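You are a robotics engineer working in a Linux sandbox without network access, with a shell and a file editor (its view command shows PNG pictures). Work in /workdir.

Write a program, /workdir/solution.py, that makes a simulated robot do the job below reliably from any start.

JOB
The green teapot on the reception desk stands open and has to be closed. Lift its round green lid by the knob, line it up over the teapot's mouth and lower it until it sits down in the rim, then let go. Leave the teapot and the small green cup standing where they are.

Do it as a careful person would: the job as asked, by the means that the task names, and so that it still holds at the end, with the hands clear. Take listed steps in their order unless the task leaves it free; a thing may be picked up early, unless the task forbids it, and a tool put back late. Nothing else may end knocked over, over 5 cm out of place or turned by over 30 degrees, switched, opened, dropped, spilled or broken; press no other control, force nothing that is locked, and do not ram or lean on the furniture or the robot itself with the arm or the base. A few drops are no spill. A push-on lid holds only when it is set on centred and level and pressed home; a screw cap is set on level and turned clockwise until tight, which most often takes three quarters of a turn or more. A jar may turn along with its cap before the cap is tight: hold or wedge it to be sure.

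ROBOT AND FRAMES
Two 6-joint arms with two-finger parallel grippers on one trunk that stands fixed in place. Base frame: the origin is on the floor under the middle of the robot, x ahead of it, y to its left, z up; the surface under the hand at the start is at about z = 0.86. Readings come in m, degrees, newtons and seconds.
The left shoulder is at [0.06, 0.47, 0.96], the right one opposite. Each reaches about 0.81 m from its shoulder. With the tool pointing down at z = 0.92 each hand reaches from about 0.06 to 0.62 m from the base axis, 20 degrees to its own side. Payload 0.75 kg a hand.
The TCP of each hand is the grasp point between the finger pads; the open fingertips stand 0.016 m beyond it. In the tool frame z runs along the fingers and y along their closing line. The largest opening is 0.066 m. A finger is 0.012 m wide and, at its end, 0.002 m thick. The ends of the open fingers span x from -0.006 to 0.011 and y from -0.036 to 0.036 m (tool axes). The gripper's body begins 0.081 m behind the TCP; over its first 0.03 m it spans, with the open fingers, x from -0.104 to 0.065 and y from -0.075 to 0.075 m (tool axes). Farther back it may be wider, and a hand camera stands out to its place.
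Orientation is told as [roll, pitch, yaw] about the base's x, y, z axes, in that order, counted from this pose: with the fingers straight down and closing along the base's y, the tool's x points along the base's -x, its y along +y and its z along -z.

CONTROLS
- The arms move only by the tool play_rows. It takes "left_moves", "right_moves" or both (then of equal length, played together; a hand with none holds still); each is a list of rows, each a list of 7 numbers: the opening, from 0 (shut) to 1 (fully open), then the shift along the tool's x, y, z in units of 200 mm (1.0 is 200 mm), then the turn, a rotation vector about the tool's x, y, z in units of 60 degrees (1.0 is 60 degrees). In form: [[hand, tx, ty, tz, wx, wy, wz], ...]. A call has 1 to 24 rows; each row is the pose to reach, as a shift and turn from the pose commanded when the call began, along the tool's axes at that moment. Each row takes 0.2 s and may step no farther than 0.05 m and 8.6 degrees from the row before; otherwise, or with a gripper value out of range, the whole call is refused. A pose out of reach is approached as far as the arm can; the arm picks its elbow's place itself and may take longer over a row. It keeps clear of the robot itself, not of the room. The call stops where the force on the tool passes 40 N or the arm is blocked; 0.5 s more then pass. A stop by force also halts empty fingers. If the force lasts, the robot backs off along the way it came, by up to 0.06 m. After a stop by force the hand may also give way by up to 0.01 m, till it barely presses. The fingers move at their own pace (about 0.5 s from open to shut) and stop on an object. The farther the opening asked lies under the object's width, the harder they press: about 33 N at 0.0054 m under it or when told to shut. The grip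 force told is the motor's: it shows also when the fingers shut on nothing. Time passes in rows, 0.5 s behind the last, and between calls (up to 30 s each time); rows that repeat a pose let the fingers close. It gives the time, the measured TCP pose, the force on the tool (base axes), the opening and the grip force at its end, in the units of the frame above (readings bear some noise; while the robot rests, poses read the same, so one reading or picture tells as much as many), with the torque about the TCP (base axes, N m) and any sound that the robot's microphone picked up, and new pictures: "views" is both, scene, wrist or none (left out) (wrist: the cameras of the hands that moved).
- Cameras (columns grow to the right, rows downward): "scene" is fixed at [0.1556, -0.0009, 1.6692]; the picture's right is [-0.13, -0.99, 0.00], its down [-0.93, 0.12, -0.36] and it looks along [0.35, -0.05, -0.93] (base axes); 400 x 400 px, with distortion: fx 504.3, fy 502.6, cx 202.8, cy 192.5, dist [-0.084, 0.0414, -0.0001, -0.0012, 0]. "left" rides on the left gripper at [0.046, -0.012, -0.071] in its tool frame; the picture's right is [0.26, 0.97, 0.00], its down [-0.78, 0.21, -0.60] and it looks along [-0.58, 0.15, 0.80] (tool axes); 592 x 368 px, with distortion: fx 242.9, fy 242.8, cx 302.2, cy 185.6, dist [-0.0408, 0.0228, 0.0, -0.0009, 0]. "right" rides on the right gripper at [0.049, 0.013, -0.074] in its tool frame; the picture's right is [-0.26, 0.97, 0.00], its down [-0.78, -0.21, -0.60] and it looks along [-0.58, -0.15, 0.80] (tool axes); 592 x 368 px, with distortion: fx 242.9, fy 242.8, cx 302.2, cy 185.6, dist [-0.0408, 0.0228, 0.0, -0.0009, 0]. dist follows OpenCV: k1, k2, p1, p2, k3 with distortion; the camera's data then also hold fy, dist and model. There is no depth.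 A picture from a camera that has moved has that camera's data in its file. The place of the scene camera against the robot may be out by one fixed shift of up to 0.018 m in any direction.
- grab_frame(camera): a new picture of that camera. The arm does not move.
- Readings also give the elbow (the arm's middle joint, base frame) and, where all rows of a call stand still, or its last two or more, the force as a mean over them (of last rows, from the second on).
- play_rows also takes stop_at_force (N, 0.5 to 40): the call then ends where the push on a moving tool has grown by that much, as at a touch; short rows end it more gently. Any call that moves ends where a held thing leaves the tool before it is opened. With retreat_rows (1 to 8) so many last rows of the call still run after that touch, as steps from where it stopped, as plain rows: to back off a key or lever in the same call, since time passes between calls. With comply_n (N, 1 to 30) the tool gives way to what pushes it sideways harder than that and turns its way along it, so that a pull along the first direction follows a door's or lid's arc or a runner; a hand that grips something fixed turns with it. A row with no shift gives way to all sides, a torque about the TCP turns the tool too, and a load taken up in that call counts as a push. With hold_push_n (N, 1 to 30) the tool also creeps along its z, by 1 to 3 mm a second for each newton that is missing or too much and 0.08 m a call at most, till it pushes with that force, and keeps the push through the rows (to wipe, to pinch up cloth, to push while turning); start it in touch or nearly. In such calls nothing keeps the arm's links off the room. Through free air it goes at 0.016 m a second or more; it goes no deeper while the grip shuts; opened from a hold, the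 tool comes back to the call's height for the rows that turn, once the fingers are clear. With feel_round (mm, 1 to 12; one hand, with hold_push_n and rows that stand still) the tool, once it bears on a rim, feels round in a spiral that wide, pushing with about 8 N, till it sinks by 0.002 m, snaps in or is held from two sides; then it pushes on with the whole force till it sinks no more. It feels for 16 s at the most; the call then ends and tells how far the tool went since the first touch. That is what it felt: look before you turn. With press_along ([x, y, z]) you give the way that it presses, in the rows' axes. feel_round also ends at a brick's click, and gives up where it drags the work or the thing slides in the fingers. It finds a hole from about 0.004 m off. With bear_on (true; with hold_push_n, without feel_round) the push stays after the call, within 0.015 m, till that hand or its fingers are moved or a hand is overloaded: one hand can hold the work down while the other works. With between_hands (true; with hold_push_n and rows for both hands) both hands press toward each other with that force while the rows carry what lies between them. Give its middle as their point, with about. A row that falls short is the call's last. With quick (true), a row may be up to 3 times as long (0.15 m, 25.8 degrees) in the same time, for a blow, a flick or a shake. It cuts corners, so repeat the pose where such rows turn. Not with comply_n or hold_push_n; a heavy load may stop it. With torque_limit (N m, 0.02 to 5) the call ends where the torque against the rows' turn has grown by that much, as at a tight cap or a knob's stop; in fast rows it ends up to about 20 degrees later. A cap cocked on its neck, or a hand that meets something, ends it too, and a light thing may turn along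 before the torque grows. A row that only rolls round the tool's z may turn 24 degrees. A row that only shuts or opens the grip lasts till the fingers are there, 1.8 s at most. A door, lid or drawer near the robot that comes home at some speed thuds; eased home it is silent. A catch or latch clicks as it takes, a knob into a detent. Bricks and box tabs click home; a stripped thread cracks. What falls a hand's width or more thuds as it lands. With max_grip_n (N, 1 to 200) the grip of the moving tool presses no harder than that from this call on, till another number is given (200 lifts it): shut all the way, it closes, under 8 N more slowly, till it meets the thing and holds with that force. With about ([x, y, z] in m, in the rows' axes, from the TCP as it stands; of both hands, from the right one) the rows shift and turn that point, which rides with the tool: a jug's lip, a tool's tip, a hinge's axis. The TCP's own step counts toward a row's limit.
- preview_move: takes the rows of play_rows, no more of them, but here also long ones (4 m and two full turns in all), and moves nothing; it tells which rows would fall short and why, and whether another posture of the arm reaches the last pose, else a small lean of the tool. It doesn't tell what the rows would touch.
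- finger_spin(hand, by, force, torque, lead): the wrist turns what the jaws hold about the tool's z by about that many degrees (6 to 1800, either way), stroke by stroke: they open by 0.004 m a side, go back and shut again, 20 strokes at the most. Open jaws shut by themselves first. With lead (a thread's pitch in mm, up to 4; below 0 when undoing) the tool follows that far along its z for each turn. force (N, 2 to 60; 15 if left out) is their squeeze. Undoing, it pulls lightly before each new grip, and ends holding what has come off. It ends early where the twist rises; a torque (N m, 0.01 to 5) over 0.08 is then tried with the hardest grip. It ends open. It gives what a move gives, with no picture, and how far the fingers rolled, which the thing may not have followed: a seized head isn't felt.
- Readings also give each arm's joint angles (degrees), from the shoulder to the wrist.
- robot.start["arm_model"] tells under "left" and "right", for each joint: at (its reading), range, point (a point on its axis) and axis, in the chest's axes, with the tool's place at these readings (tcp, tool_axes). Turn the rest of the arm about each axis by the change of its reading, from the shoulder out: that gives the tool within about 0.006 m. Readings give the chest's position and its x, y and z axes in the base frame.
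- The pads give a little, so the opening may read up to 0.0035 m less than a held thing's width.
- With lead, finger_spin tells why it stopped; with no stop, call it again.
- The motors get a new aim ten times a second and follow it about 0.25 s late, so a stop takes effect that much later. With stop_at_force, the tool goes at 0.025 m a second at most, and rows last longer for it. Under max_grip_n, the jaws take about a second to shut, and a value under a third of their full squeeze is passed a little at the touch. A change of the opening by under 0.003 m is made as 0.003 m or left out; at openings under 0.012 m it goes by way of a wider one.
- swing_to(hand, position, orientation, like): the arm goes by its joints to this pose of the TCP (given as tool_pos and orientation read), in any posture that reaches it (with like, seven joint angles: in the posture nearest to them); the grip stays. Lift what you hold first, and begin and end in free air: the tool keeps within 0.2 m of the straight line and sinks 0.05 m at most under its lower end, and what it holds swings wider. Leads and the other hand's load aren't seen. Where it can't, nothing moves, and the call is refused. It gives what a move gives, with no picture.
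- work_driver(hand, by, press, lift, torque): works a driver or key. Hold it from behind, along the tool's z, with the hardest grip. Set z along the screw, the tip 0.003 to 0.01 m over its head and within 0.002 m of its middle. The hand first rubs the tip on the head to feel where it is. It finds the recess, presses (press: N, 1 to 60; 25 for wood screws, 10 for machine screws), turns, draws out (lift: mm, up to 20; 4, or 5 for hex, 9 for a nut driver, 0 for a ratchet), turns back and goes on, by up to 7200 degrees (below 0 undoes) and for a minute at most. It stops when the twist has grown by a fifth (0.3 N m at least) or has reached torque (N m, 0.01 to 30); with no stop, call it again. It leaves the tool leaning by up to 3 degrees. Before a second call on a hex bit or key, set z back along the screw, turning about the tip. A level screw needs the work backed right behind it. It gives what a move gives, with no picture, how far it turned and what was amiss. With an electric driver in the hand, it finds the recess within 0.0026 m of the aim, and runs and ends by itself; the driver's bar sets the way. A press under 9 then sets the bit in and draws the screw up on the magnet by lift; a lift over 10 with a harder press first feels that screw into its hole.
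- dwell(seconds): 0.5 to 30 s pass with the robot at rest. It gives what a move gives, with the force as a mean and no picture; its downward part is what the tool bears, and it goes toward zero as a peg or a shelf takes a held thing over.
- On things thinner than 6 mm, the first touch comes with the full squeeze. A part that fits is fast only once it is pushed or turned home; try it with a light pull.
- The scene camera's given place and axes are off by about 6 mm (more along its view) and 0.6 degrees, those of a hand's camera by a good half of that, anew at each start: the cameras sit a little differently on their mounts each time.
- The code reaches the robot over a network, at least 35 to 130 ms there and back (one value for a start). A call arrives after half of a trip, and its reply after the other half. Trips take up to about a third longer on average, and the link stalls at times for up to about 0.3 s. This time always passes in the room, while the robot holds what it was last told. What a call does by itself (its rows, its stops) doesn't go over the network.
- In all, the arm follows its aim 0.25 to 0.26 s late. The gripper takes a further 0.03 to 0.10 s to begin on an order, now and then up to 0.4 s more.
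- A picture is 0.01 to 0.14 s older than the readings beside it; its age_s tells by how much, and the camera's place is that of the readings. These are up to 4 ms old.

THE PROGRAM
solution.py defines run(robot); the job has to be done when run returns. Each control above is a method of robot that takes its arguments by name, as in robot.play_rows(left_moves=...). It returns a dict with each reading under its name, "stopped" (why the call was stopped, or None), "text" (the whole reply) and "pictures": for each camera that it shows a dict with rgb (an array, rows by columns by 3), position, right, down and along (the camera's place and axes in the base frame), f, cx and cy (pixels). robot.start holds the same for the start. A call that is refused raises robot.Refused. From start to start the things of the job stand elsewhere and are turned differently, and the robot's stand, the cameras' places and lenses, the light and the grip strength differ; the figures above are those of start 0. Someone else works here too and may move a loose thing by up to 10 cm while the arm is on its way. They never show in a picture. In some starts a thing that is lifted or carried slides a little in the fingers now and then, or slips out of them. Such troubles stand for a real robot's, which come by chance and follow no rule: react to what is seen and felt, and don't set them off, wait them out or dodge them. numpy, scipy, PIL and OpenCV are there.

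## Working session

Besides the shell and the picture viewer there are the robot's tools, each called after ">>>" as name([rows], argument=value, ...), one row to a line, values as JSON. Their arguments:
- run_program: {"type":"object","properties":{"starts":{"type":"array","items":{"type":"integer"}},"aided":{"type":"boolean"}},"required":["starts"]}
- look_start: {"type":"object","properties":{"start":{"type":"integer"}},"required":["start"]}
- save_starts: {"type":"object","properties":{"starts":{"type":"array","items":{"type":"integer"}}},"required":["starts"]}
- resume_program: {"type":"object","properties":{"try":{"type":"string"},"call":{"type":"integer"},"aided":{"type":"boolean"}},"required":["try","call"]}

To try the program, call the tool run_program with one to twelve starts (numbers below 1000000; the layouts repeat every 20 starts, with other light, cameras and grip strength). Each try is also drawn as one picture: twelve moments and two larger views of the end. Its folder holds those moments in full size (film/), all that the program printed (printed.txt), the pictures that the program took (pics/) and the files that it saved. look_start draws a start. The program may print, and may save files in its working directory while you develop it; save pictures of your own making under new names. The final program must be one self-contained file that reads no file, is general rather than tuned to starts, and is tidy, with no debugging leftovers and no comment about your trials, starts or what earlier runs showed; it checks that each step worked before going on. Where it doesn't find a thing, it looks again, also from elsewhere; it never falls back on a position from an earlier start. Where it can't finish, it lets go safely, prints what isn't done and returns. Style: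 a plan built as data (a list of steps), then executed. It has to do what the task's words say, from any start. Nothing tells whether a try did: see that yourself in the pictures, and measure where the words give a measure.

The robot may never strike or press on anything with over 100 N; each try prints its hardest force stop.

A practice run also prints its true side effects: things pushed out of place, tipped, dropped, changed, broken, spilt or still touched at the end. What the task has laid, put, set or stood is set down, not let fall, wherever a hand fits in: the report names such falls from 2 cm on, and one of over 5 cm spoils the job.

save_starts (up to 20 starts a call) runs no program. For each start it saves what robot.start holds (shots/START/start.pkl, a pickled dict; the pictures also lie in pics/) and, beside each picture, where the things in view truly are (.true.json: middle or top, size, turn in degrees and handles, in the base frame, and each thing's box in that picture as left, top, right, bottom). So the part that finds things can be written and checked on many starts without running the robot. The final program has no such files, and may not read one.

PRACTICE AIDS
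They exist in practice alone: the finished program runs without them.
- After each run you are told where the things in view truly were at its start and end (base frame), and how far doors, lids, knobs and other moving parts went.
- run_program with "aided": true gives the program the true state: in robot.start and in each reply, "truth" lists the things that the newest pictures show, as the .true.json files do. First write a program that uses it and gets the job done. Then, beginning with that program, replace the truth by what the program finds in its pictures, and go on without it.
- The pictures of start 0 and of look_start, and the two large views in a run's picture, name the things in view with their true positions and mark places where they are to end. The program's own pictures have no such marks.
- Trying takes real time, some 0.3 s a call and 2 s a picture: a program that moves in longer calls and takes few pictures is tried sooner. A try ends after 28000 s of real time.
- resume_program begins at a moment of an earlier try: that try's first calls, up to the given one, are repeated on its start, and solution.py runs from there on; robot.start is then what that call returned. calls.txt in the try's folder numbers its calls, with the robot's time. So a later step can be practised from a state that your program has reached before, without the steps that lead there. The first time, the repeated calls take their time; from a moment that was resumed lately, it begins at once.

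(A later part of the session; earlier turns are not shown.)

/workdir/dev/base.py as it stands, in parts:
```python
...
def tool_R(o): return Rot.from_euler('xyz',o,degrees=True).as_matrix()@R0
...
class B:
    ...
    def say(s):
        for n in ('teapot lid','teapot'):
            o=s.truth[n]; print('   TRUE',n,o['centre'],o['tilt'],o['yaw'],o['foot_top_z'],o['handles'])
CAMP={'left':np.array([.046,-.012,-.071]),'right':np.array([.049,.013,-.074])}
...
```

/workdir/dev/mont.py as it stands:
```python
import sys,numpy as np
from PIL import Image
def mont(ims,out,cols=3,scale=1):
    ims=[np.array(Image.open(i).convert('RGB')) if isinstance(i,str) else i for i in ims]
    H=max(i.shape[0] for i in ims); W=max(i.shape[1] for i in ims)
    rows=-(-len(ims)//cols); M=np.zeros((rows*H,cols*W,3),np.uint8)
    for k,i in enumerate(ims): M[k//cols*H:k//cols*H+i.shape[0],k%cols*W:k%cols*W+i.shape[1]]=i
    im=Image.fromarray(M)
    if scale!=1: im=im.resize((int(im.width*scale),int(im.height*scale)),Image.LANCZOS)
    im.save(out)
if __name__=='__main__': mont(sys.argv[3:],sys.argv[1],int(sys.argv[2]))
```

>>> run_program(starts=[8], aided=true)

```text
start 8: the program ran to its end; ended at 36 s after 34 calls; force stops 0; side effects: none; picture: runs/003_start8/film.png
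truly, at the start (base frame, m): teapot lid middle [0.39, -0.15, 0.88], turned -90.0 degrees; teapot middle [0.46, 0.053, 0.919], turned -90.0 degrees; tea cup middle [0.31, -0.01, 0.888], turned -90.0 degrees; card terminal enter button middle [0.525, -0.226, 0.898], slid to -0.0 (shut 0.0, open 0.003); card terminal cancel button middle [0.525, -0.174, 0.898], slid to -0.0 (shut 0.0, open 0.003); card terminal nails key middle [0.56, -0.226, 0.898], slid to -0.0 (shut 0.0, open 0.003); card terminal lash key middle [0.56, -0.2, 0.898], slid to -0.0 (shut 0.0, open 0.003); card terminal facial key middle [0.56, -0.174, 0.898], slid to -0.0 (shut 0.0, open 0.003); visit card middle [0.3, 0.26, 0.86], turned -87.0 degrees; card terminal middle [0.6, -0.2, 0.878], turned -90.0 degrees; loyalty stamp middle [0.44, 0.32, 0.899], turned -90.0 degrees; sample drawer middle [0.426, -0.1, 0.719], slid to 0.0 (shut 0.0, open 0.39); gift card middle [0.6, 0.02, 0.86], turned -85.0 degrees; visit card middle [0.3, 0.42, 0.86], turned -90.0 degrees; till cash drawer middle [0.515, -0.57, 0.896], slid to 0.0 (shut 0.0, open 0.3); treatment timer start button middle [0.643, 0.202, 0.887], slid to -0.0 (shut 0.0, open 0.003)
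truly, at the end (base frame, m): teapot lid middle [0.395, -0.151, 0.88], turned -90.0 degrees; teapot middle [0.46, 0.053, 0.919], turned -90.0 degrees; tea cup middle [0.31, -0.01, 0.888], turned -90.0 degrees; visit card middle [0.3, 0.26, 0.86], turned -87.0 degrees; loyalty stamp middle [0.44, 0.32, 0.899], turned -90.0 degrees; gift card middle [0.6, 0.02, 0.86], turned -85.0 degrees; card terminal cancel button middle [0.525, -0.174, 0.898], slid to -0.0 (shut 0.0, open 0.003); card terminal facial key middle [0.56, -0.174, 0.898], slid to -0.0 (shut 0.0, open 0.003); treatment timer start button middle [0.643, 0.202, 0.887], slid to -0.0 (shut 0.0, open 0.003); card terminal lash key middle [0.56, -0.2, 0.898], slid to -0.0 (shut 0.0, open 0.003); card terminal enter button middle [0.525, -0.226, 0.898], slid to -0.0 (shut 0.0, open 0.003); timer minutes dial middle [0.66, 0.252, 0.894], turned to 0.0 degrees (shut 0.0, open 180.0); treatment timer middle [0.66, 0.23, 0.872], turned -90.0 degrees; card terminal nails key middle [0.56, -0.226, 0.898], slid to -0.0 (shut 0.0, open 0.003); card terminal middle [0.6, -0.2, 0.878], turned -90.0 degrees; coin middle [0.73, 0.0, 0.865], turned -90.0 degrees
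truly, parts that move: card terminal enter button slides from 0 (shut) to 3 (open) mm: -0 at the start, -0 to -0 on the way, -0 at the end; card terminal cancel button slides from 0 (shut) to 3 (open) mm: -0 at the start, -0 to -0 on the way, -0 at the end; card terminal nails key slides from 0 (shut) to 3 (open) mm: -0 at the start, -0 to -0 on the way, -0 at the end; card terminal lash key slides from 0 (shut) to 3 (open) mm: -0 at the start, -0 to -0 on the way, -0 at the end; card terminal facial key slides from 0 (shut) to 3 (open) mm: -0 at the start, -0 to -0 on the way, -0 at the end; sample drawer slides from 0 (shut) to 390 (open) mm: 0 at the start, 0 to 0 on the way, 0 at the end; till cash drawer slides from 0 (shut) to 300 (open) mm: 0 at the start, 0 to 0 on the way, 0 at the end; treatment timer start button slides from 0 (shut) to 3 (open) mm: -0 at the start, -0 to -0 on the way, -0 at the end
None
21 pre right t 22.5 err mm [ -5.5  -6.1 -22.1] deg [0.6 0.1 2.3] F [3.4, -2.0, -2.3] w 0.0659 q [42.6, 2.3, 0.0, 133.3, 105.4, 3.2, -107.7] None
22 at right t 23.7 err mm [-8.6 -8.8 14.6] deg [ 1.8 -1.3  1. ] F [-8.1, -10.4, 3.8] w 0.0659 q [43.3, 3.1, 0.0, 129.8, 93.2, 1.6, -94.3] None
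23 at right t 24.5 err mm [-5.6 -6.  10.9] deg [ 1.3 -1.3  0.7] F [-7.7, -11.0, 4.4] w 0.0659 q [43.7, 4.2, 0.0, 129.0, 91.9, 0.7, -92.6] None
   TRUE teapot lid [0.39, -0.15, 0.88] 0 -90.0 [0.86, 0.9] [[0.39, -0.15, 0.896]]
   TRUE teapot [0.46, 0.053, 0.919] 0 -90.0 [0.86, 0.979] [[0.46, -0.067, 0.928]]
24 grip right [0.3802, -0.1595, 0.9121] w 0.0 21.8 F [-6.3, -9.3, 2.6] None
   TRUE teapot lid [0.395, -0.151, 0.88] 0 -90.0 [0.86, 0.9] [[0.395, -0.151, 0.896]]
   TRUE teapot [0.46, 0.053, 0.919] 0 -90.0 [0.86, 0.979] [[0.46, -0.067, 0.928]]
25 lift right t 27.1 err mm [   0.    0. -140.] deg [ 1.2 -1.3  0.7] F [-5.6, -8.7, 3.0] w 0.0 q [43.8, 4.4, 0.0, 128.9, 90.8, 0.6, -91.6] None
26 lift right t 27.9 err mm [   0.     0.  -139.9] deg [ 1.2 -1.4  0.7] F [-5.7, -6.0, 1.3] w 0.0 q [43.8, 4.3, 0.0, 128.9, 90.0, 0.6, -90.8] None
   TRUE teapot lid [0.395, -0.151, 0.88] 0 -90.0 [0.86, 0.9] [[0.395, -0.151, 0.896]]
   TRUE teapot [0.46, 0.053, 0.919] 0 -90.0 [0.86, 0.979] [[0.46, -0.067, 0.928]]
27 near right t 31.2 err mm [ 1.4 -3.4 -0.6] deg [-0.3  0.3 -0.2] F [-12.5, -17.0, -5.4] w 0.0 q [52.0, 21.7, 0.0, 76.0, 0.4, 37.7, -0.4] None
28 near right t 32.0 err mm [-0.8  0.7 -0.5] deg [-0.4  0.2  0.2] F [-12.5, -16.9, -4.6] w 0.0 q [52.4, 22.1, 0.0, 75.3, 0.2, 38.1, -0.4] None
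   TRUE teapot lid [0.395, -0.151, 0.88] 0 -90.0 [0.86, 0.9] [[0.395, -0.151, 0.896]]
   TRUE teapot [0.46, 0.053, 0.919] 0 -90.0 [0.86, 0.979] [[0.46, -0.067, 0.928]]
30 over right t 33.3 err mm [-0.3  1.2  0.9] deg [ 0.2 -0.   0.1] F [-16.0, -20.5, -6.7] w 0.0 q [52.5, 31.9, 0.0, 60.1, 0.3, 42.8, -0.2] None
31 over right t 34.0 err mm [0.5 1.8 1.1] deg [ 0.2 -0.1  0.2] F [-16.7, -21.0, -6.6] w 0.0 q [52.5, 32.1, 0.0, 59.7, 0.1, 42.9, -0.2] None
   TRUE teapot lid [0.395, -0.151, 0.88] 0 -90.0 [0.86, 0.9] [[0.395, -0.151, 0.896]]
   TRUE teapot [0.46, 0.053, 0.919] 0 -90.0 [0.86, 0.979] [[0.46, -0.067, 0.928]]
33 obs left t 35.1 err mm [-5.3  2.9  7.8] deg [-0.3 -1.  -0.4] F [-10.9, 7.7, 1.7] w 0.0659 q [42.1, -2.5, 0.0, 125.4, 105.9, 11.1, -113.0] None
34 obs left t 35.9 err mm [-1.5 -0.8  1.7] deg [-0.4  0.1  0.2] F [-10.2, 9.5, 2.0] w 0.0659 q [42.1, -1.0, 0.0, 124.6, 106.8, 11.2, -112.9] None
```

```bash
cd /workdir; head -22 runs/003_start8/printed.txt | cut -c1-200| sed 's/F .*w /w /'; python3 -c "
import pickle,sys
sys.path.insert(0,'dev')
from mont import mont
L=pickle.load(open('runs/003_start8/log.pkl','rb'))
base=set(L[1][1])
for i,(t,r) in enumerate(L):
    x={k:r[k] for k in set(r)-base if k not in('arm_model',) and 'allow' not in k}
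    if x: print(i,x)
print(L[25][1]['text'][-700:])
ims=[p['rgb'] for t,r in L[1:25] for p in r['pictures'].values()]
mont(ims,'pics/z.png',4,.75)
"
```

```text
1  left t 2.0 err mm [ 0.  -2.4 -2.2] deg [ 0.1  0.3 -0. ] w 0.0659 q [41.8, -18.5, 0.0, 104.2, 1.8, 74.7, -4.8] None
2 pot left t 3.6 err mm [-0.7  7.6  5.4] deg [-0.3 -0.1  0.6] w 0.0659 q [43.9, 9.5, 0.0, 75.6, 4.6, 70.0, -10.6] None
3 pot left t 4.3 err mm [ 0.3 -0.1 -0.5] deg [-0.3  0.  -0.3] w 0.0659 q [44.4, 10.8, 0.0, 74.9, 4.8, 69.7, -10.9] None
4 pot left t 5.3 err mm [ 2.7 -7.6 -8.4] deg [ 1.2  0.9 -0.7] w 0.0659 q [43.8, -0.7, 0.0, 104.1, 11.2, 39.2, -17.7] None
5 pot left t 6.1 err mm [-1.   0.5 -1.3] deg [-0.  -0.3  0. ] w 0.0659 q [43.4, -3.2, 0.0, 106.4, 11.4, 37.8, -17.8] None
6 pot left t 7.3 err mm [-0.2  0.9 16.2] deg [-1.5 -1.8  0.3] w 0.0659 q [27.5, 0.8, 0.0, 110.8, 49.3, 43.2, -76.9] None
7 pot left t 8.1 err mm [0.4 1.8 0.8] deg [-0.4 -0.   0.3] w 0.0659 q [27.3, 2.6, 0.0, 111.1, 49.2, 43.4, -77.0] None
8 pot left t 9.3 err mm [  1.1  -0.6 -13.6] deg [ 1.1  1.9 -0.7] w 0.0659 q [41.6, -0.3, 0.0, 126.2, 56.4, 12.8, -64.3] None
9 pot left t 10.2 err mm [-1.2  0.  -1.3] deg [ 0.3 -0.1  0.5] w 0.0659 q [42.8, -2.5, 0.0, 127.0, 53.2, 10.4, -60.2] None
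10 lid right t 12.4 err mm [ 1.   0.2 -5.9] deg [-0.7  0.7 -0.1] w 0.0659 q [42.4, 3.4, 0.0, 102.4, 2.8, 60.5, -10.8] None
11 lid right t 13.1 err mm [ 0.5  0.1 -2. ] deg [-0.3  0.3  0.1] w 0.0659 q [42.4, 2.8, 0.0, 102.6, 2.9, 60.3, -11.0] None
12 lid right t 14.1 err mm [0.2 1.6 1.9] deg [ 0.  -0.1  0.3] w 0.0659 q [41.8, -0.8, 0.0, 117.3, 7.0, 39.0, -15.2] None
13 lid right t 14.9 err mm [-0.6  0.1 -0.6] deg [ 0.2 -0.3  0. ] w 0.0659 q [41.7, -1.0, 0.0, 118.1, 7.0, 38.1, -15.1] None
14 lid right t 16.0 err mm [0.1 0.6 3.9] deg [ 0.3 -0.3 -0.1] w 0.0659 q [40.8, -1.1, 0.0, 126.9, 18.8, 20.3, -26.9] None
15 lid right t 16.8 err mm [0.9 0.3 3.6] deg [ 0.6 -0.5 -0.1] w 0.0659 q [40.6, -1.1, 0.0, 127.1, 20.0, 19.9, -28.2] None
16 lid right t 17.9 err mm [0.2 1.3 7.4] deg [ 0.2 -0.8  0.5] w 0.0659 q [40.1, 1.2, 0.0, 131.6, 75.5, 8.9, -84.5] None
17 lid right t 18.7 err mm [ 0.9 -0.8  0.3] deg [ 0.4 -0.  -0.3] w 0.0659 q [39.8, 2.1, 0.0, 132.0, 81.6, 8.7, -90.0] None
18 lid right t 19.8 err mm [-0.8 -0.4 -1.2] deg [-0.6  0.1  0.1] w 0.0659 q [39.5, 2.3, 0.0, 136.6, 134.3, 13.7, -143.5] None
19 lid right t 20.5 err mm [ 1.1  0.1 -0.2] deg [ 0.5 -0.  -0.4] w 0.0659 q [39.2, 2.6, 0.0, 136.8, 137.0, 14.9, -145.5] None
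20 pre right t 21.6 err mm [ -5.9  -6.9 -24.9] deg [0.8 0.1 2.5] w 0.0659 q [42.3, 2.6, 0.0, 133.8, 118.1, 4.0, -120.8] None
21 pre right t 22.5 err mm [ -5.5  -6.1 -22.1] deg [0.6 0.1 2.3] w 0.0659 q [42.6, 2.3, 0.0, 133.3, 105.4, 3.2, -107.7] None
22 at right t 23.7 err mm [-8.6 -8.8 14.6] deg [ 1.8 -1.3  1. ] w 0.0659 q [43.3, 3.1, 0.0, 129.8, 93.2, 1.6, -94.3] None
20 {'right hand out of reach, approached as far as the arm can': "row 2 (row 2: the arm can't take that pose from this posture; short by 0.007 m and 4.0 degrees)"}
21 {'right hand out of reach, approached as far as the arm can': "row 1 (row 1: the arm can't take that pose from this posture; short by 0.023 m and 2.0 degrees)"}
22 {'right hand out of reach, approached as far as the arm can': "row 3 (row 3: the arm can't take that pose from this posture; short by 0.005 m and 0.0 degrees)"}
23 {'right hand out of reach, approached as far as the arm can': "row 1 (row 1: the arm can't take that pose from this posture; short by 0.005 m and 1.0 degrees)"}
24 {'right_mean force': [-7.47, -8.95, 3.32], 'left_mean force': [10.81, -8.4, -3.54]}
25 {'right hand out of reach, approached as far as the arm can': "row 1 (row 1: the arm can't take that pose from this posture; short by 0.017 m and 0.0 degrees)"}
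26 {'right hand out of reach, approached as far as the arm can': "row 1 (row 1: the arm can't take that pose from this posture; short by 0.016 m and 0.0 degrees)"}
29 {'taken': ''}
32 {'taken': ''}
2.5, 0.0, 127.0, 52.7, 10.4, -59.8]
left_elbow: [0.094, 0.4391, 1.2621]
right_tool_pos: [0.3802, -0.1595, 0.9121]
right_orientation: [-0.1, -46.8, 44.9]
right_contact_force: [-5.6, -8.7, 3.0]
right_torque: [0.25, 0.19, 0.21]
right_gripper_width: 0.0
right_finger_force: 21.2
right_joint angles: [43.8, 4.4, 0.0, 128.9, 90.8, 0.6, -91.6]
right_elbow: [0.119, -0.4131, 1.255]
right hand out of reach, approached as far as the arm can: row 1 (row 1: the arm can't take that pose from this posture; short by 0.017 m and 0.0 degrees)
right joints allow a turn about the tool's z of: [350.0, -180.0]
chest position: [-0.0001, -0.0001, 0.9599]
chest axes: [[1.0, 0.0, 0.0], [0.0, 1.0, 0.0], [0.0, 0.0, 1.0]]
```

View /workdir/pics/z.png

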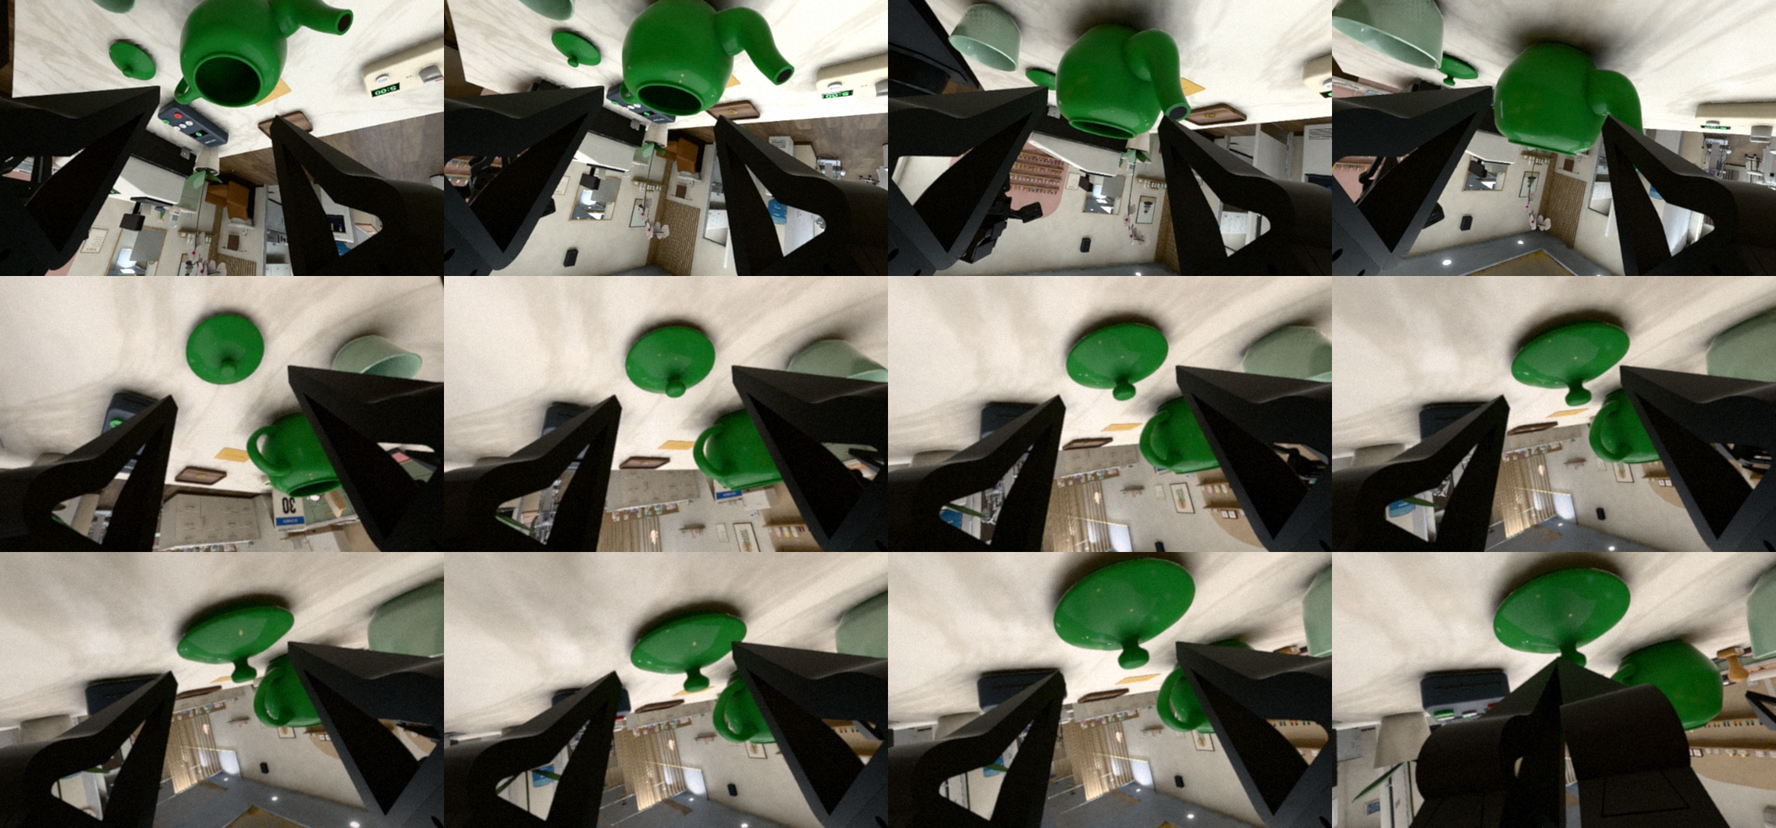

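```bash
cd /workdir; cat > dev/vis0.py <<'EOF'
import numpy as np, cv2
from scipy import ndimage as ndi
from scipy.spatial.transform import Rotation as Rot
class View:
    def __init__(s,p):
        s.rgb=np.asarray(p['rgb']); s.pos=np.array(p['position'],float)
        A=np.column_stack([p['right'],p['down'],p['along']]); s.R=Rot.from_matrix(A).as_matrix()
        s.K=np.array([[p['f'],0,p['cx']],[0,p.get('fy',p['f']),p['cy']],[0,0,1.]]); s.dist=np.array(p.get('dist',np.zeros(5)),float); s.f=p['f']
        s.img=cv2.GaussianBlur(s.rgb.astype(np.float32),(0,0),0.8)
        r,g,b=s.img.transpose(2,0,1); ex=g-np.maximum(r,b)
        s.green=(ex>0.3*g)&(ex>8)
    def rays(s,uv):
        n=cv2.undistortPoints(np.asarray(uv,float).reshape(-1,1,2),s.K,s.dist).reshape(-1,2)
        d=np.column_stack([n,np.ones(len(n))]); d/=np.linalg.norm(d,axis=1)[:,None]
        return d@s.R.T
    def proj(s,P):
        q=(np.atleast_2d(P)-s.pos)@s.R
        return cv2.projectPoints(q,np.zeros(3),np.zeros(3),s.K,s.dist)[0].reshape(-1,2)
    def outline(s,mask):
        sm=cv2.GaussianBlur(mask.astype(np.float32),(0,0),1.5)
        gy,gx=np.gradient(sm)
        v,u=np.nonzero(mask&~ndi.binary_erosion(mask,border_value=1))
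        n=-np.column_stack([gx[v,u],gy[v,u]]); n/=np.linalg.norm(n,axis=1)[:,None]+1e-9
        t=np.arange(-4,4.01,.25)+.5
        P=np.column_stack([u,v])[:,None,:]+n[:,None,:]*t[None,:,None]
        c=cv2.remap(s.img,P[...,0].astype(np.float32),P[...,1].astype(np.float32),cv2.INTER_CUBIC,borderMode=cv2.BORDER_REPLICATE)
        gr=np.linalg.norm(c[:,4:]-c[:,:-4],axis=2); tt=t[2:-2]
        w=np.clip(gr-0.8*gr.max(1,keepdims=True),0,None)+1e-9
        off=(w*tt).sum(1)/w.sum(1)
        uv=np.column_stack([u,v])+n*off[:,None]
        H,W=mask.shape
        ok=(c[:,-1].max(1)>55)&(u>2)&(v>2)&(u<W-3)&(v<H-3)
        return uv[ok],n[ok]
EOF
cat > dev/t1.py <<'EOF'
import sys,pickle; sys.path.insert(0,'dev')
from vis0 import *; from mont import mont
L=pickle.load(open('runs/003_start8/log.pkl','rb')); L2=pickle.load(open('runs/002_start0/log.pkl','rb'))
out=[]
for p,box in [(L[19][1]['pictures']['right'],(230,60,410,190)),(L[21][1]['pictures']['right'],(235,65,415,195)),(L[9][1]['pictures']['left'],(205,90,385,220)),(L2[4][1]['pictures']['right'],(220,0,400,130))]:
    v=View(p); uv,n=v.outline(v.green); k=5
    im=cv2.resize(v.rgb[box[1]:box[3],box[0]:box[2]],None,fx=k,fy=k,interpolation=cv2.INTER_CUBIC)
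    for q in uv: cv2.circle(im,tuple(np.round((q-box[:2]+.5)*k-.5).astype(int)),1,(255,0,255),-1)
    out.append(im)
mont(out,'pics/z.png',2,.9)
EOF
python3 dev/t1.py
```

```text
(no output)
```

View /workdir/pics/z.png

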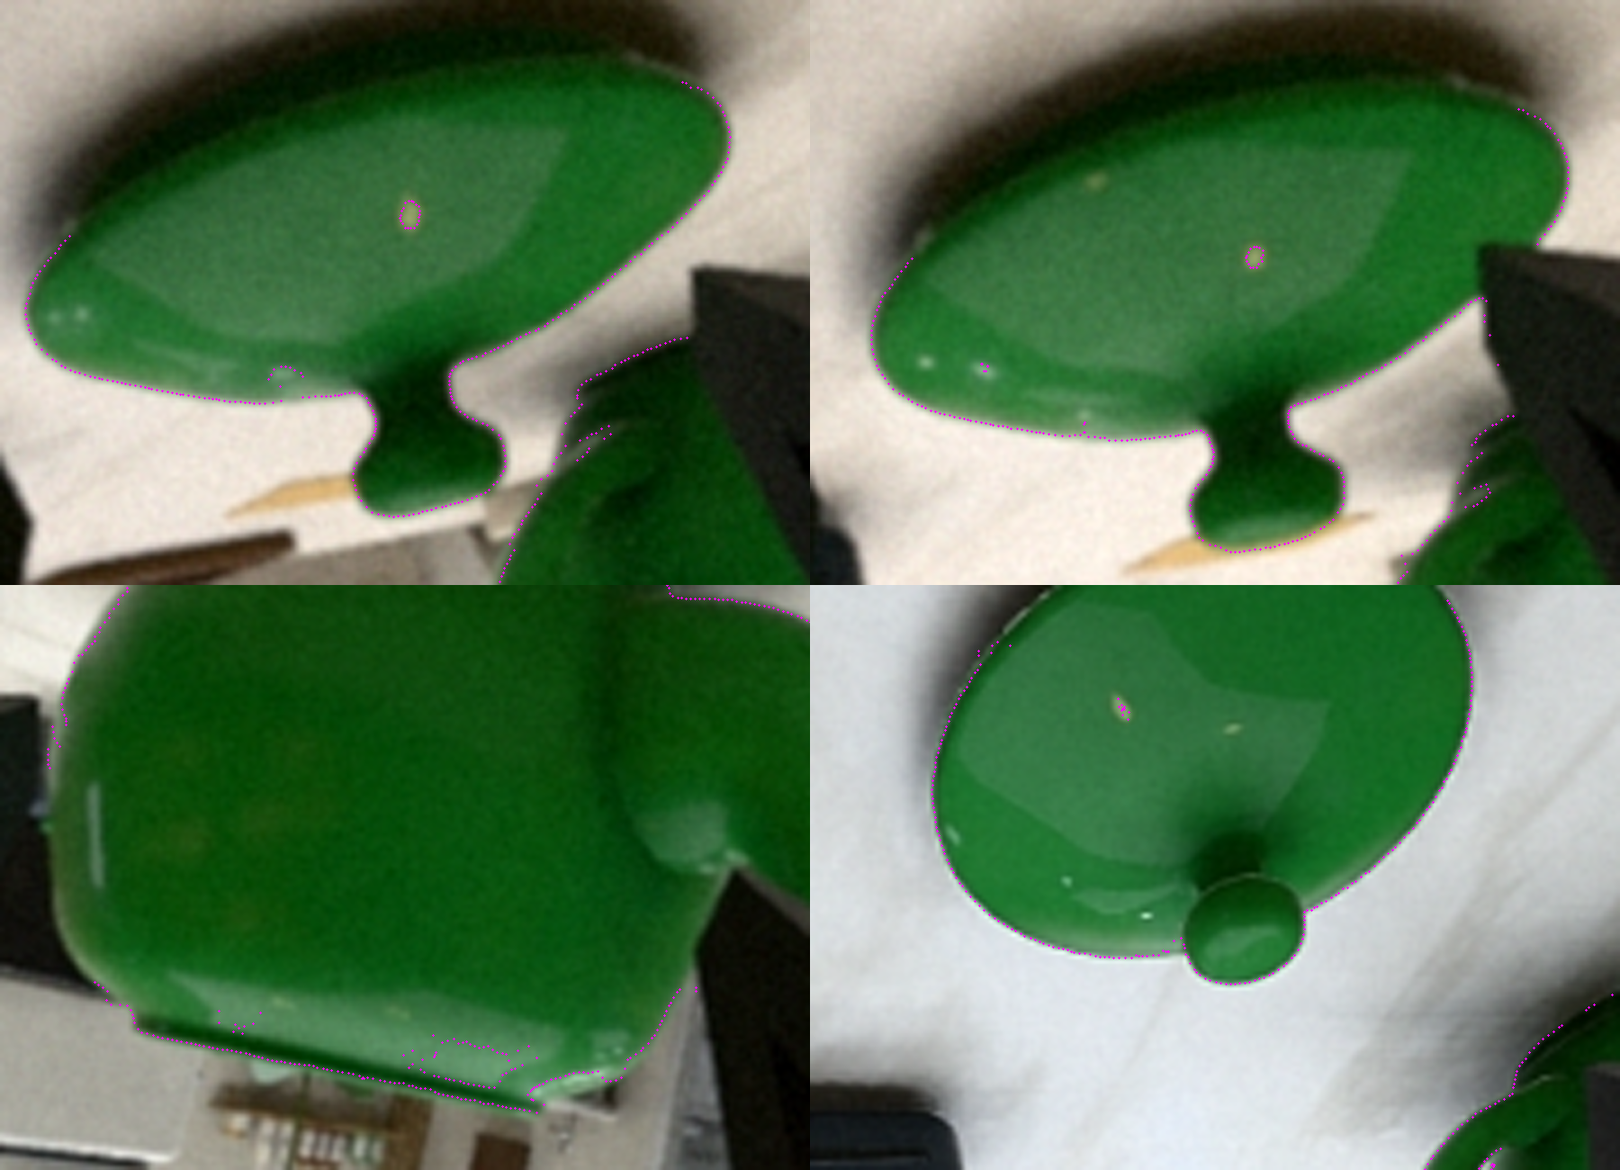

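```bash
cd /workdir; cat > dev/cal.py <<'EOF'
import sys,pickle; sys.path.insert(0,'dev')
from vis0 import *; from mont import mont
from scipy.optimize import least_squares
from scipy.interpolate import PchipInterpolator as PI, CubicSpline as CS
A=np.linspace(0,2*np.pi,72,endpoint=False)
def cloud(prof): return np.array([np.column_stack([r*np.cos(A),r*np.sin(A),0*A+z]) for r,z in prof]).reshape(-1,3)/1000
def sd(v,P,n):
    q=(P-v.pos)@v.R; q=q[:,:2]/q[:,2:]*v.f
    h=q[cv2.convexHull(q.astype(np.float32),returnPoints=False)[:,0]]
    e=np.roll(h,-1,0)-h; N=np.column_stack([e[:,1],-e[:,0]]); N/=np.linalg.norm(N,axis=1)[:,None]+1e-12
    return (n@N.T-(N*h).sum(1)).max(1)
def lidparts(x):
    zb,t,d1,d2,d3,d4,rs,rk,zk,k1,k2,k3,k4=x
    dome=[(42.3,zb),(43,zb+t/2),(42.3,zb+t),(37,d1),(29,d2),(19,d3),(6,d4)]
    return [dome,[(rs,d4-1),(rs,zk)],[(k1,zk-5),(k2,zk-2.5),(rk,zk),(k3,(zk+40)/2+.5),(k4,40)]]
lid0=[8,2,13,17,20,22,5,9,34,6,8,8,4.]
ZS=[3,10,20,32,45,58,70,82,92,98,103]
def potparts(x):
    return [list(zip(x[:11],ZS))+[(44,x[11])],[(x[12],100),(x[12],x[13]-.7),(x[12]-.7,x[13])]]
pot0=[42,50,58,65,69,70,69,66,62,58,51,106,41.5,110]
def collect(name,runs,lo=.09,hi=.32):
    out=[]
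    for r in runs:
        L=pickle.load(open(r,'rb'))
        if isinstance(L,dict):
            import json
            L['truth']=json.load(open(r.replace('start.pkl','pics/000_scene.true.json')))['things']; L=[('s',L)]
        for i,(t,rep) in enumerate(L):
            for c,p in rep['pictures'].items():
                o=[o for o in rep.get('truth',[]) if o['name']==name]
                if not o: continue
                o=o[0]; foot=np.array(o['centre']); foot[2]=o['foot_top_z'][0]
                if name=='teapot': foot[1]=round(foot[1]-.0035,2)
                v=View(p); d=np.linalg.norm(o['centre']-v.pos); uv=v.proj(o['centre'])[0]
                if lo<d<hi and 150<uv[0]<440 and 15<uv[1]<330: out.append((r,i,c,v,foot))
    return out
def run(name,parts,x0,obs,fix,free=True):
    data=[]
    for r,i,c,v,foot in obs:
        lab,n=ndi.label(v.green); uv=v.proj(cloud(parts(x0)[0])*[.6,.6,1]+foot).round().astype(int)
        uv=uv[(uv[:,0]>=0)&(uv[:,1]>=0)&(uv[:,0]<lab.shape[1])&(uv[:,1]<lab.shape[0])]
        cnt=np.bincount(lab[uv[:,1],uv[:,0]],minlength=2)
        if cnt[1:].max()<.6*len(uv): continue
        m=ndi.binary_fill_holes(lab==1+cnt[1:].argmax()); e,_=v.outline(m)
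        if len(e)<90: continue
        e=e[::max(1,len(e)//150)]
        n=cv2.undistortPoints(e.reshape(-1,1,2),v.K,v.dist).reshape(-1,2)*v.f
        data.append([v,foot,n,np.zeros(5),(r,i,c),e])
    def res(d,p,C):
        R=Rot.from_rotvec([p[3],p[4],0],degrees=True).as_matrix()
        return np.r_[np.min([sd(d[0],c@R.T+d[1]+p[:3]/1000,d[2]) for c in C],0),p[3:]/8]
    x=np.array(x0,float)
    for it in range(7 if free else 1):
        C=[cloud(p) for p in parts(x)]; Cd=[[cloud(p) for p in parts(x+.05*np.eye(len(x))[k])] for k in range(len(x))]
        H=np.diag([1e6 if k in fix else .5 for k in range(len(x))]); g=H@(x-x0)
        for d in data:
            if it==0: d[3]=least_squares(lambda p:res(d,p*[1,1,1,0,0],C),d[3]+.1,loss='soft_l1',f_scale=2,diff_step=None,max_nfev=30).x
            s=least_squares(lambda p:res(d,p,C),d[3],loss='cauchy',f_scale=.5,max_nfev=15); d[3]=s.x
            r=res(d,s.x,C); w=1/np.sqrt(1+(r/.5)**2)
            if np.median(abs(r))>.8: continue
            Jp=np.column_stack([(res(d,s.x+.05*e,C)-r)/.05 for e in np.eye(5)])*w[:,None]
            Jx=np.column_stack([(res(d,s.x,c)-r)/.05 for c in Cd])*w[:,None]
            Jx-=Jp@np.linalg.lstsq(Jp,Jx,rcond=None)[0]
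            H+=Jx.T@Jx; g+=Jx.T@(r*w)
        if free: x-=np.linalg.solve(H+2*np.eye(len(x)),g)
    print(np.round(x,2).tolist()); C=[cloud(p) for p in parts(x)]
    print([[(round(float(a),1),round(float(b),1)) for a,b in p] for p in parts(x)])
    for d in data: print(d[4][0][:14],d[4][1:],len(d[2]),np.round(d[3],1),'med %.2f'%np.median(abs(res(d,d[3],C))),'drange %.1f'%(1e3*(np.linalg.norm(d[1]+d[3][:3]/1e3-d[0].pos)-np.linalg.norm(d[1]-d[0].pos))))
if __name__=='__main__':
    runs=['runs/002_start0/log.pkl','runs/003_start8/log.pkl']
    run('teapot lid',lidparts,lid0,collect('teapot lid',runs,hi=.25),{0})
    run('teapot',potparts,pot0,[o for o in collect('teapot',runs+[f'shots/{s}/start.pkl' for s in (1,11,13,18,4,15)],hi=.4) if o[2]=='left'],{5,13})
EOF
time python3 dev/cal.py
```

```text
[8.0, 2.25, 12.86, 17.05, 20.34, 22.0, 5.0, 9.55, 35.41, 6.07, 8.78, 8.91, 6.69]
[[(42.3, 8.0), (43.0, 9.1), (42.3, 10.2), (37.0, 12.9), (29.0, 17.0), (19.0, 20.3), (6.0, 22.0)], [(5.0, 21.0), (5.0, 35.4)], [(6.1, 30.4), (8.8, 32.9), (9.5, 35.4), (8.9, 38.2), (6.7, 40.0)]]
runs/002_start (2, 'right') 270 [-0.4  0.3 -1.2 -1.9 -2. ] med 0.07 drange 1.0
runs/002_start (4, 'right') 217 [-4.2  4.5 -0.6 -2.1 -1.9] med 0.10 drange -0.1
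runs/002_start (22, 'right') 186 [-5.7  2.1 -3.7 -2.2 -2. ] med 0.14 drange 2.0
runs/003_start (11, 'right') 277 [ 2.9 -2.3 -5.6 -1.7 -2.2] med 0.22 drange 5.1
runs/003_start (13, 'right') 232 [ 1.3  1.7 -5.3 -2.2 -0.6] med 0.12 drange 5.3
runs/003_start (15, 'right') 245 [-0.9  5.6 -5.2 -2.2 -0.7] med 0.12 drange 5.8
runs/003_start (17, 'right') 277 [-2.  13.1 -0.4 -0.6 -1.3] med 0.16 drange 7.5
runs/003_start (19, 'right') 262 [ 1.6 15.1  4.6 -0.  -2.7] med 0.18 drange 9.5
runs/003_start (21, 'right') 258 [-0.3 15.1  1.2 -0.3 -1.8] med 0.19 drange 8.7
runs/003_start (23, 'right') 181 [ 0.4 12.8 -0.1 -0.8 -1.5] med 0.16 drange 7.4
runs/003_start (24, 'right') 153 [ 0.6 13.2  0.  -0.7 -1.5] med 0.14 drange 7.4
runs/003_start (26, 'right') 153 [ 0.5 13.2  0.  -0.9 -1.3] med 0.15 drange 7.3
[42.0, 50.0, 58.0, 64.87, 67.79, 70.0, 68.21, 66.69, 62.41, 58.34, 51.0, 106.0, 41.5, 110.0]
[[(42.0, 3.0), (50.0, 10.0), (58.0, 20.0), (64.9, 32.0), (67.8, 45.0), (70.0, 58.0), (68.2, 70.0), (66.7, 82.0), (62.4, 92.0), (58.3, 98.0), (51.0, 103.0), (44.0, 106.0)], [(41.5, 100.0), (41.5, 109.3), (40.8, 110.0)]]
runs/002_start (0, 'left') 286 [ -5.4 -10.9 -16.6  -2.2   3.7] med 1.88 drange 9.4
runs/002_start (14, 'left') 179 [-28.8 -16.7  19.2  -7.1  25.4] med 3.98 drange -22.0
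runs/002_start (16, 'left') 166 [  4.9 -29.7  -3.1  -5.1   8.7] med 0.22 drange 13.5
runs/003_start (0, 'left') 174 [12.4 -1.8 -0.4  0.5 -8. ] med 1.46 drange 8.4
runs/003_start (3, 'left') 156 [-53.3  42.6  47.4   1.8  34.6] med 11.57 drange -72.5
runs/003_start (5, 'left') 171 [ 11.2 -11.7  -3.8  -6.  -12.8] med 2.29 drange 14.2
runs/003_start (7, 'left') 198 [-23.   -0.7   3.7 -24.2   6.5] med 3.79 drange -8.2
runs/003_start (9, 'left') 174 [-20.   27.3   0.8   0.6   0.2] med 4.80 drange -29.7
runs/003_start (29, 'left') 160 [-19.2  18.5   0.7   0.7   0.2] med 2.65 drange -23.8
runs/003_start (32, 'left') 178 [-18.7  18.2   0.8   0.6   0.3] med 3.23 drange -23.4
runs/003_start (34, 'left') 156 [-20.1  30.7  12.6   1.3   2.2] med 6.94 drange -36.6
shots/1/start. (0, 'left') 209 [ 1.8  4.2 -4.2  0.4 -6.5] med 0.62 drange 4.6
shots/11/start (0, 'left') 166 [ 9.5 -2.4 -1.  -0.6 -7.5] med 1.18 drange 7.1
shots/13/start (0, 'left') 179 [14.  21.5  2.2  4.9 -5. ] med 1.59 drange 7.5
shots/18/start (0, 'left') 174 [-17.9   3.6  -4.8  -3.3   2.3] med 0.76 drange -5.7
shots/4/start. (0, 'left') 258 [ 16.4 -13.1 -11.7 -18.2   3.7] med 4.44 drange 21.7
shots/15/start (0, 'left') 159 [11.2  3.7  7.1  1.1 -9.9] med 1.27 drange 1.9
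real	0m5.098s
user	0m5.016s
sys	0m0.232s
```

```bash
cd /workdir; cat > dev/t2.py <<'EOF'
import sys,pickle; sys.path.insert(0,'dev')
from cal import *
L=pickle.load(open('runs/003_start8/log.pkl','rb'))
out=[]
for i in (9,7):
    v=View(L[i][1]['pictures']['left']); foot=np.array([.46,.05,.86])
    d=foot-v.pos; d[2]=0; print(np.linalg.norm(d),v.pos); d/=np.linalg.norm(d); e=np.array([d[1],-d[0],0])
    a,z=np.meshgrid(np.arange(-100,100,.25),np.arange(140,-20,-.25))
    uv=v.proj(foot+a.reshape(-1,1)*e/1e3+z.reshape(-1,1)*[0,0,1e-3]).reshape(*a.shape,2).astype(np.float32)
    im=cv2.remap(v.rgb,uv[...,0],uv[...,1],cv2.INTER_CUBIC); im[::40,::3]=(255,0,255); im[::3,::40]=(255,0,255); im[560,:]=255; im[:,400]=255
    out.append(im)
mont(out,'pics/z.png',2)
EOF
python3 dev/t2.py
```

```text
0.22376362528346738 [0.3046 0.211  0.9728]
0.2210423036434429 [0.3723 0.2529 1.0123]
```

View /workdir/pics/z.png

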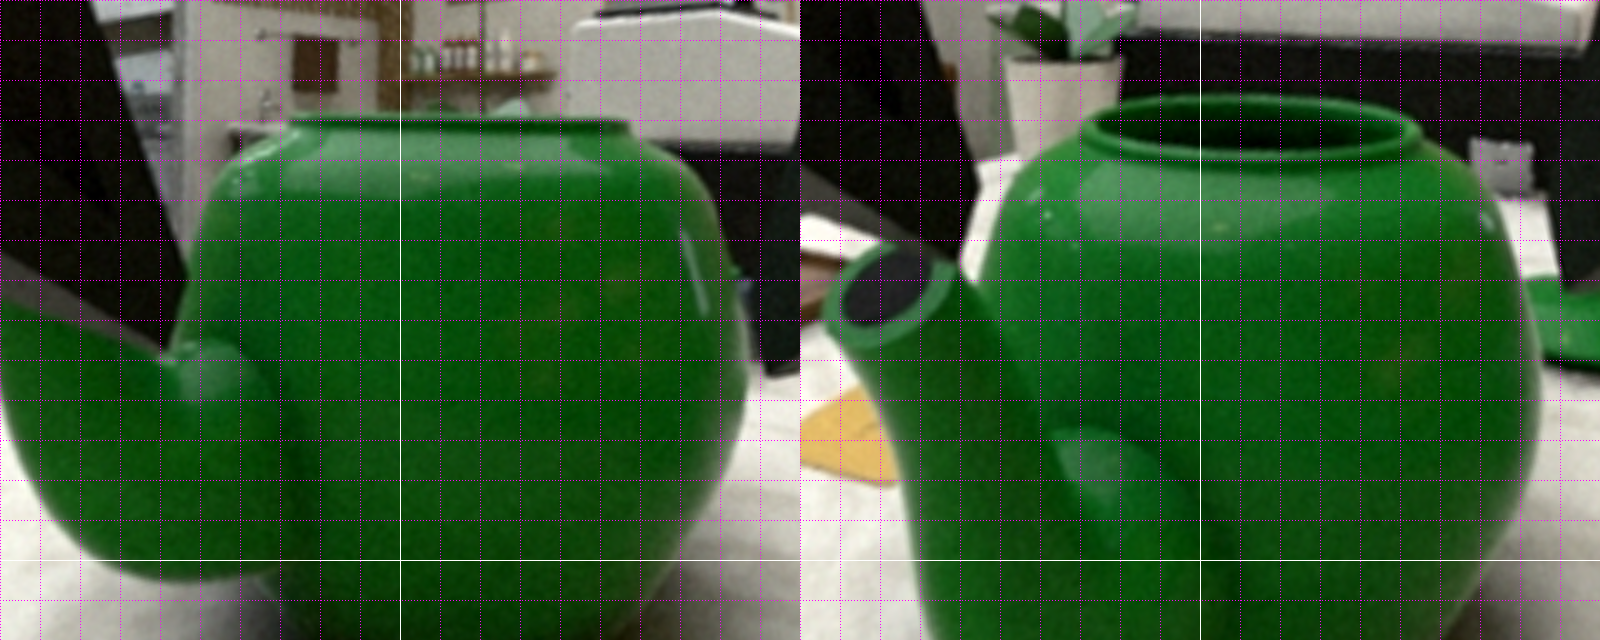

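```bash
cd /workdir; cat > dev/t3.py <<'EOF'
import sys,pickle; sys.path.insert(0,'dev')
from vis0 import *; from mont import mont; from base import tool_R
out=[]
for s in range(20):
    d=pickle.load(open(f'shots/{s}/start.pkl','rb'))
    row=[]
    for h in ('left','right'):
        v=View(d['pictures'][h]); R=tool_R(d[h+'_orientation']); p=np.array(d[h+'_tool_pos'])
        row+=[np.round(R.T@(v.pos-p)*1e3,1),np.round(R.T@v.R[:,2],3)]
        if (s,h) in[(5,'right'),(14,'right'),(15,'right'),(19,'left'),(18,'left'),(8,'left')]:
            k=3; box=(190,70,430,230)
            im=cv2.resize(v.rgb[box[1]:box[3],box[0]:box[2]],None,fx=k,fy=k,interpolation=cv2.INTER_CUBIC); im=(255*(im/255.)**.5).astype(np.uint8)
            for y in(-.033,.033):
                for x in(-.006,.006):
                    for z in (.016,0):
                        q=v.proj(p+R@[x,y,z])[0]; cv2.circle(im,tuple(np.round((q-box[:2]+.5)*k-.5).astype(int)),3,(255,0,255) if z else (0,0,255),-1)
            out.append(im)
    if s<5: print(s,*row)
mont(out,'pics/z.png',3,.8)
EOF
python3 dev/t3.py
```

```text
0 [ 46.8 -11.4 -69.4] [-0.576  0.152  0.803] [ 48.3  11.8 -72.4] [-0.578 -0.153  0.802]
1 [ 49.  -12.1 -72.8] [-0.576  0.153  0.803] [ 47.9  11.8 -72.5] [-0.576 -0.153  0.803]
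2 [ 49.1 -11.9 -72.7] [-0.577  0.155  0.802] [ 48.   11.7 -72.4] [-0.577 -0.151  0.803]
3 [ 49.  -12.4 -72.6] [-0.578  0.153  0.802] [ 48.   12.1 -72.4] [-0.577 -0.154  0.802]
4 [ 48.9 -11.8 -72.7] [-0.576  0.152  0.803] [ 48.3  12.2 -72.5] [-0.577 -0.153  0.802]
```

View /workdir/pics/z.png

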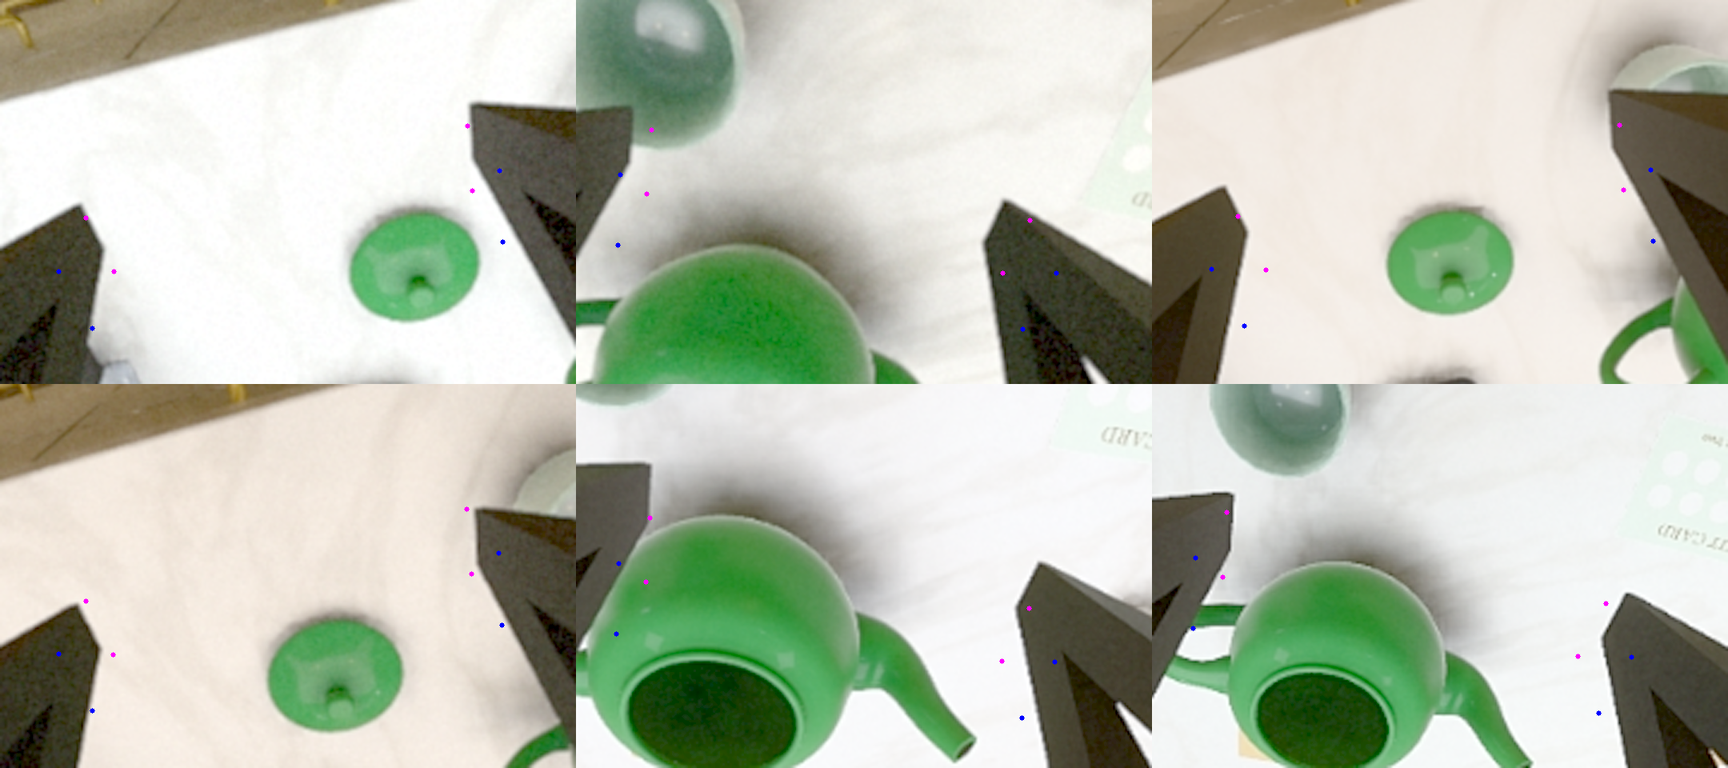

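>>> save_starts(starts=[20,21,22,23,24,25,26,27,28,29,30,31,32,33,34,35,36,37,38,39])

```text
shots/20: start.pkl, pics/000_scene.true.json, pics/000_right.true.json, pics/000_left.true.json
shots/21: start.pkl, pics/000_scene.true.json, pics/000_right.true.json, pics/000_left.true.json
shots/22: start.pkl, pics/000_scene.true.json, pics/000_right.true.json, pics/000_left.true.json
shots/23: start.pkl, pics/000_scene.true.json, pics/000_right.true.json, pics/000_left.true.json
shots/24: start.pkl, pics/000_scene.true.json, pics/000_right.true.json, pics/000_left.true.json
shots/25: start.pkl, pics/000_scene.true.json, pics/000_right.true.json, pics/000_left.true.json
shots/26: start.pkl, pics/000_scene.true.json, pics/000_right.true.json, pics/000_left.true.json
shots/27: start.pkl, pics/000_scene.true.json, pics/000_right.true.json, pics/000_left.true.json
shots/28: start.pkl, pics/000_scene.true.json, pics/000_right.true.json, pics/000_left.true.json
shots/29: start.pkl, pics/000_scene.true.json, pics/000_right.true.json, pics/000_left.true.json
shots/30: start.pkl, pics/000_scene.true.json, pics/000_right.true.json, pics/000_left.true.json
shots/31: start.pkl, pics/000_scene.true.json, pics/000_right.true.json, pics/000_left.true.json
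shots/32: start.pkl, pics/000_scene.true.json, pics/000_right.true.json, pics/000_left.true.json
shots/33: start.pkl, pics/000_scene.true.json, pics/000_right.true.json, pics/000_left.true.json
shots/34: start.pkl, pics/000_scene.true.json, pics/000_right.true.json, pics/000_left.true.json
shots/35: start.pkl, pics/000_scene.true.json, pics/000_right.true.json, pics/000_left.true.json
shots/36: start.pkl, pics/000_scene.true.json, pics/000_right.true.json, pics/000_left.true.json
shots/37: start.pkl, pics/000_scene.true.json, pics/000_right.true.json, pics/000_left.true.json
shots/38: start.pkl, pics/000_scene.true.json, pics/000_right.true.json, pics/000_left.true.json
shots/39: start.pkl, pics/000_scene.true.json, pics/000_right.true.json, pics/000_left.true.json
```

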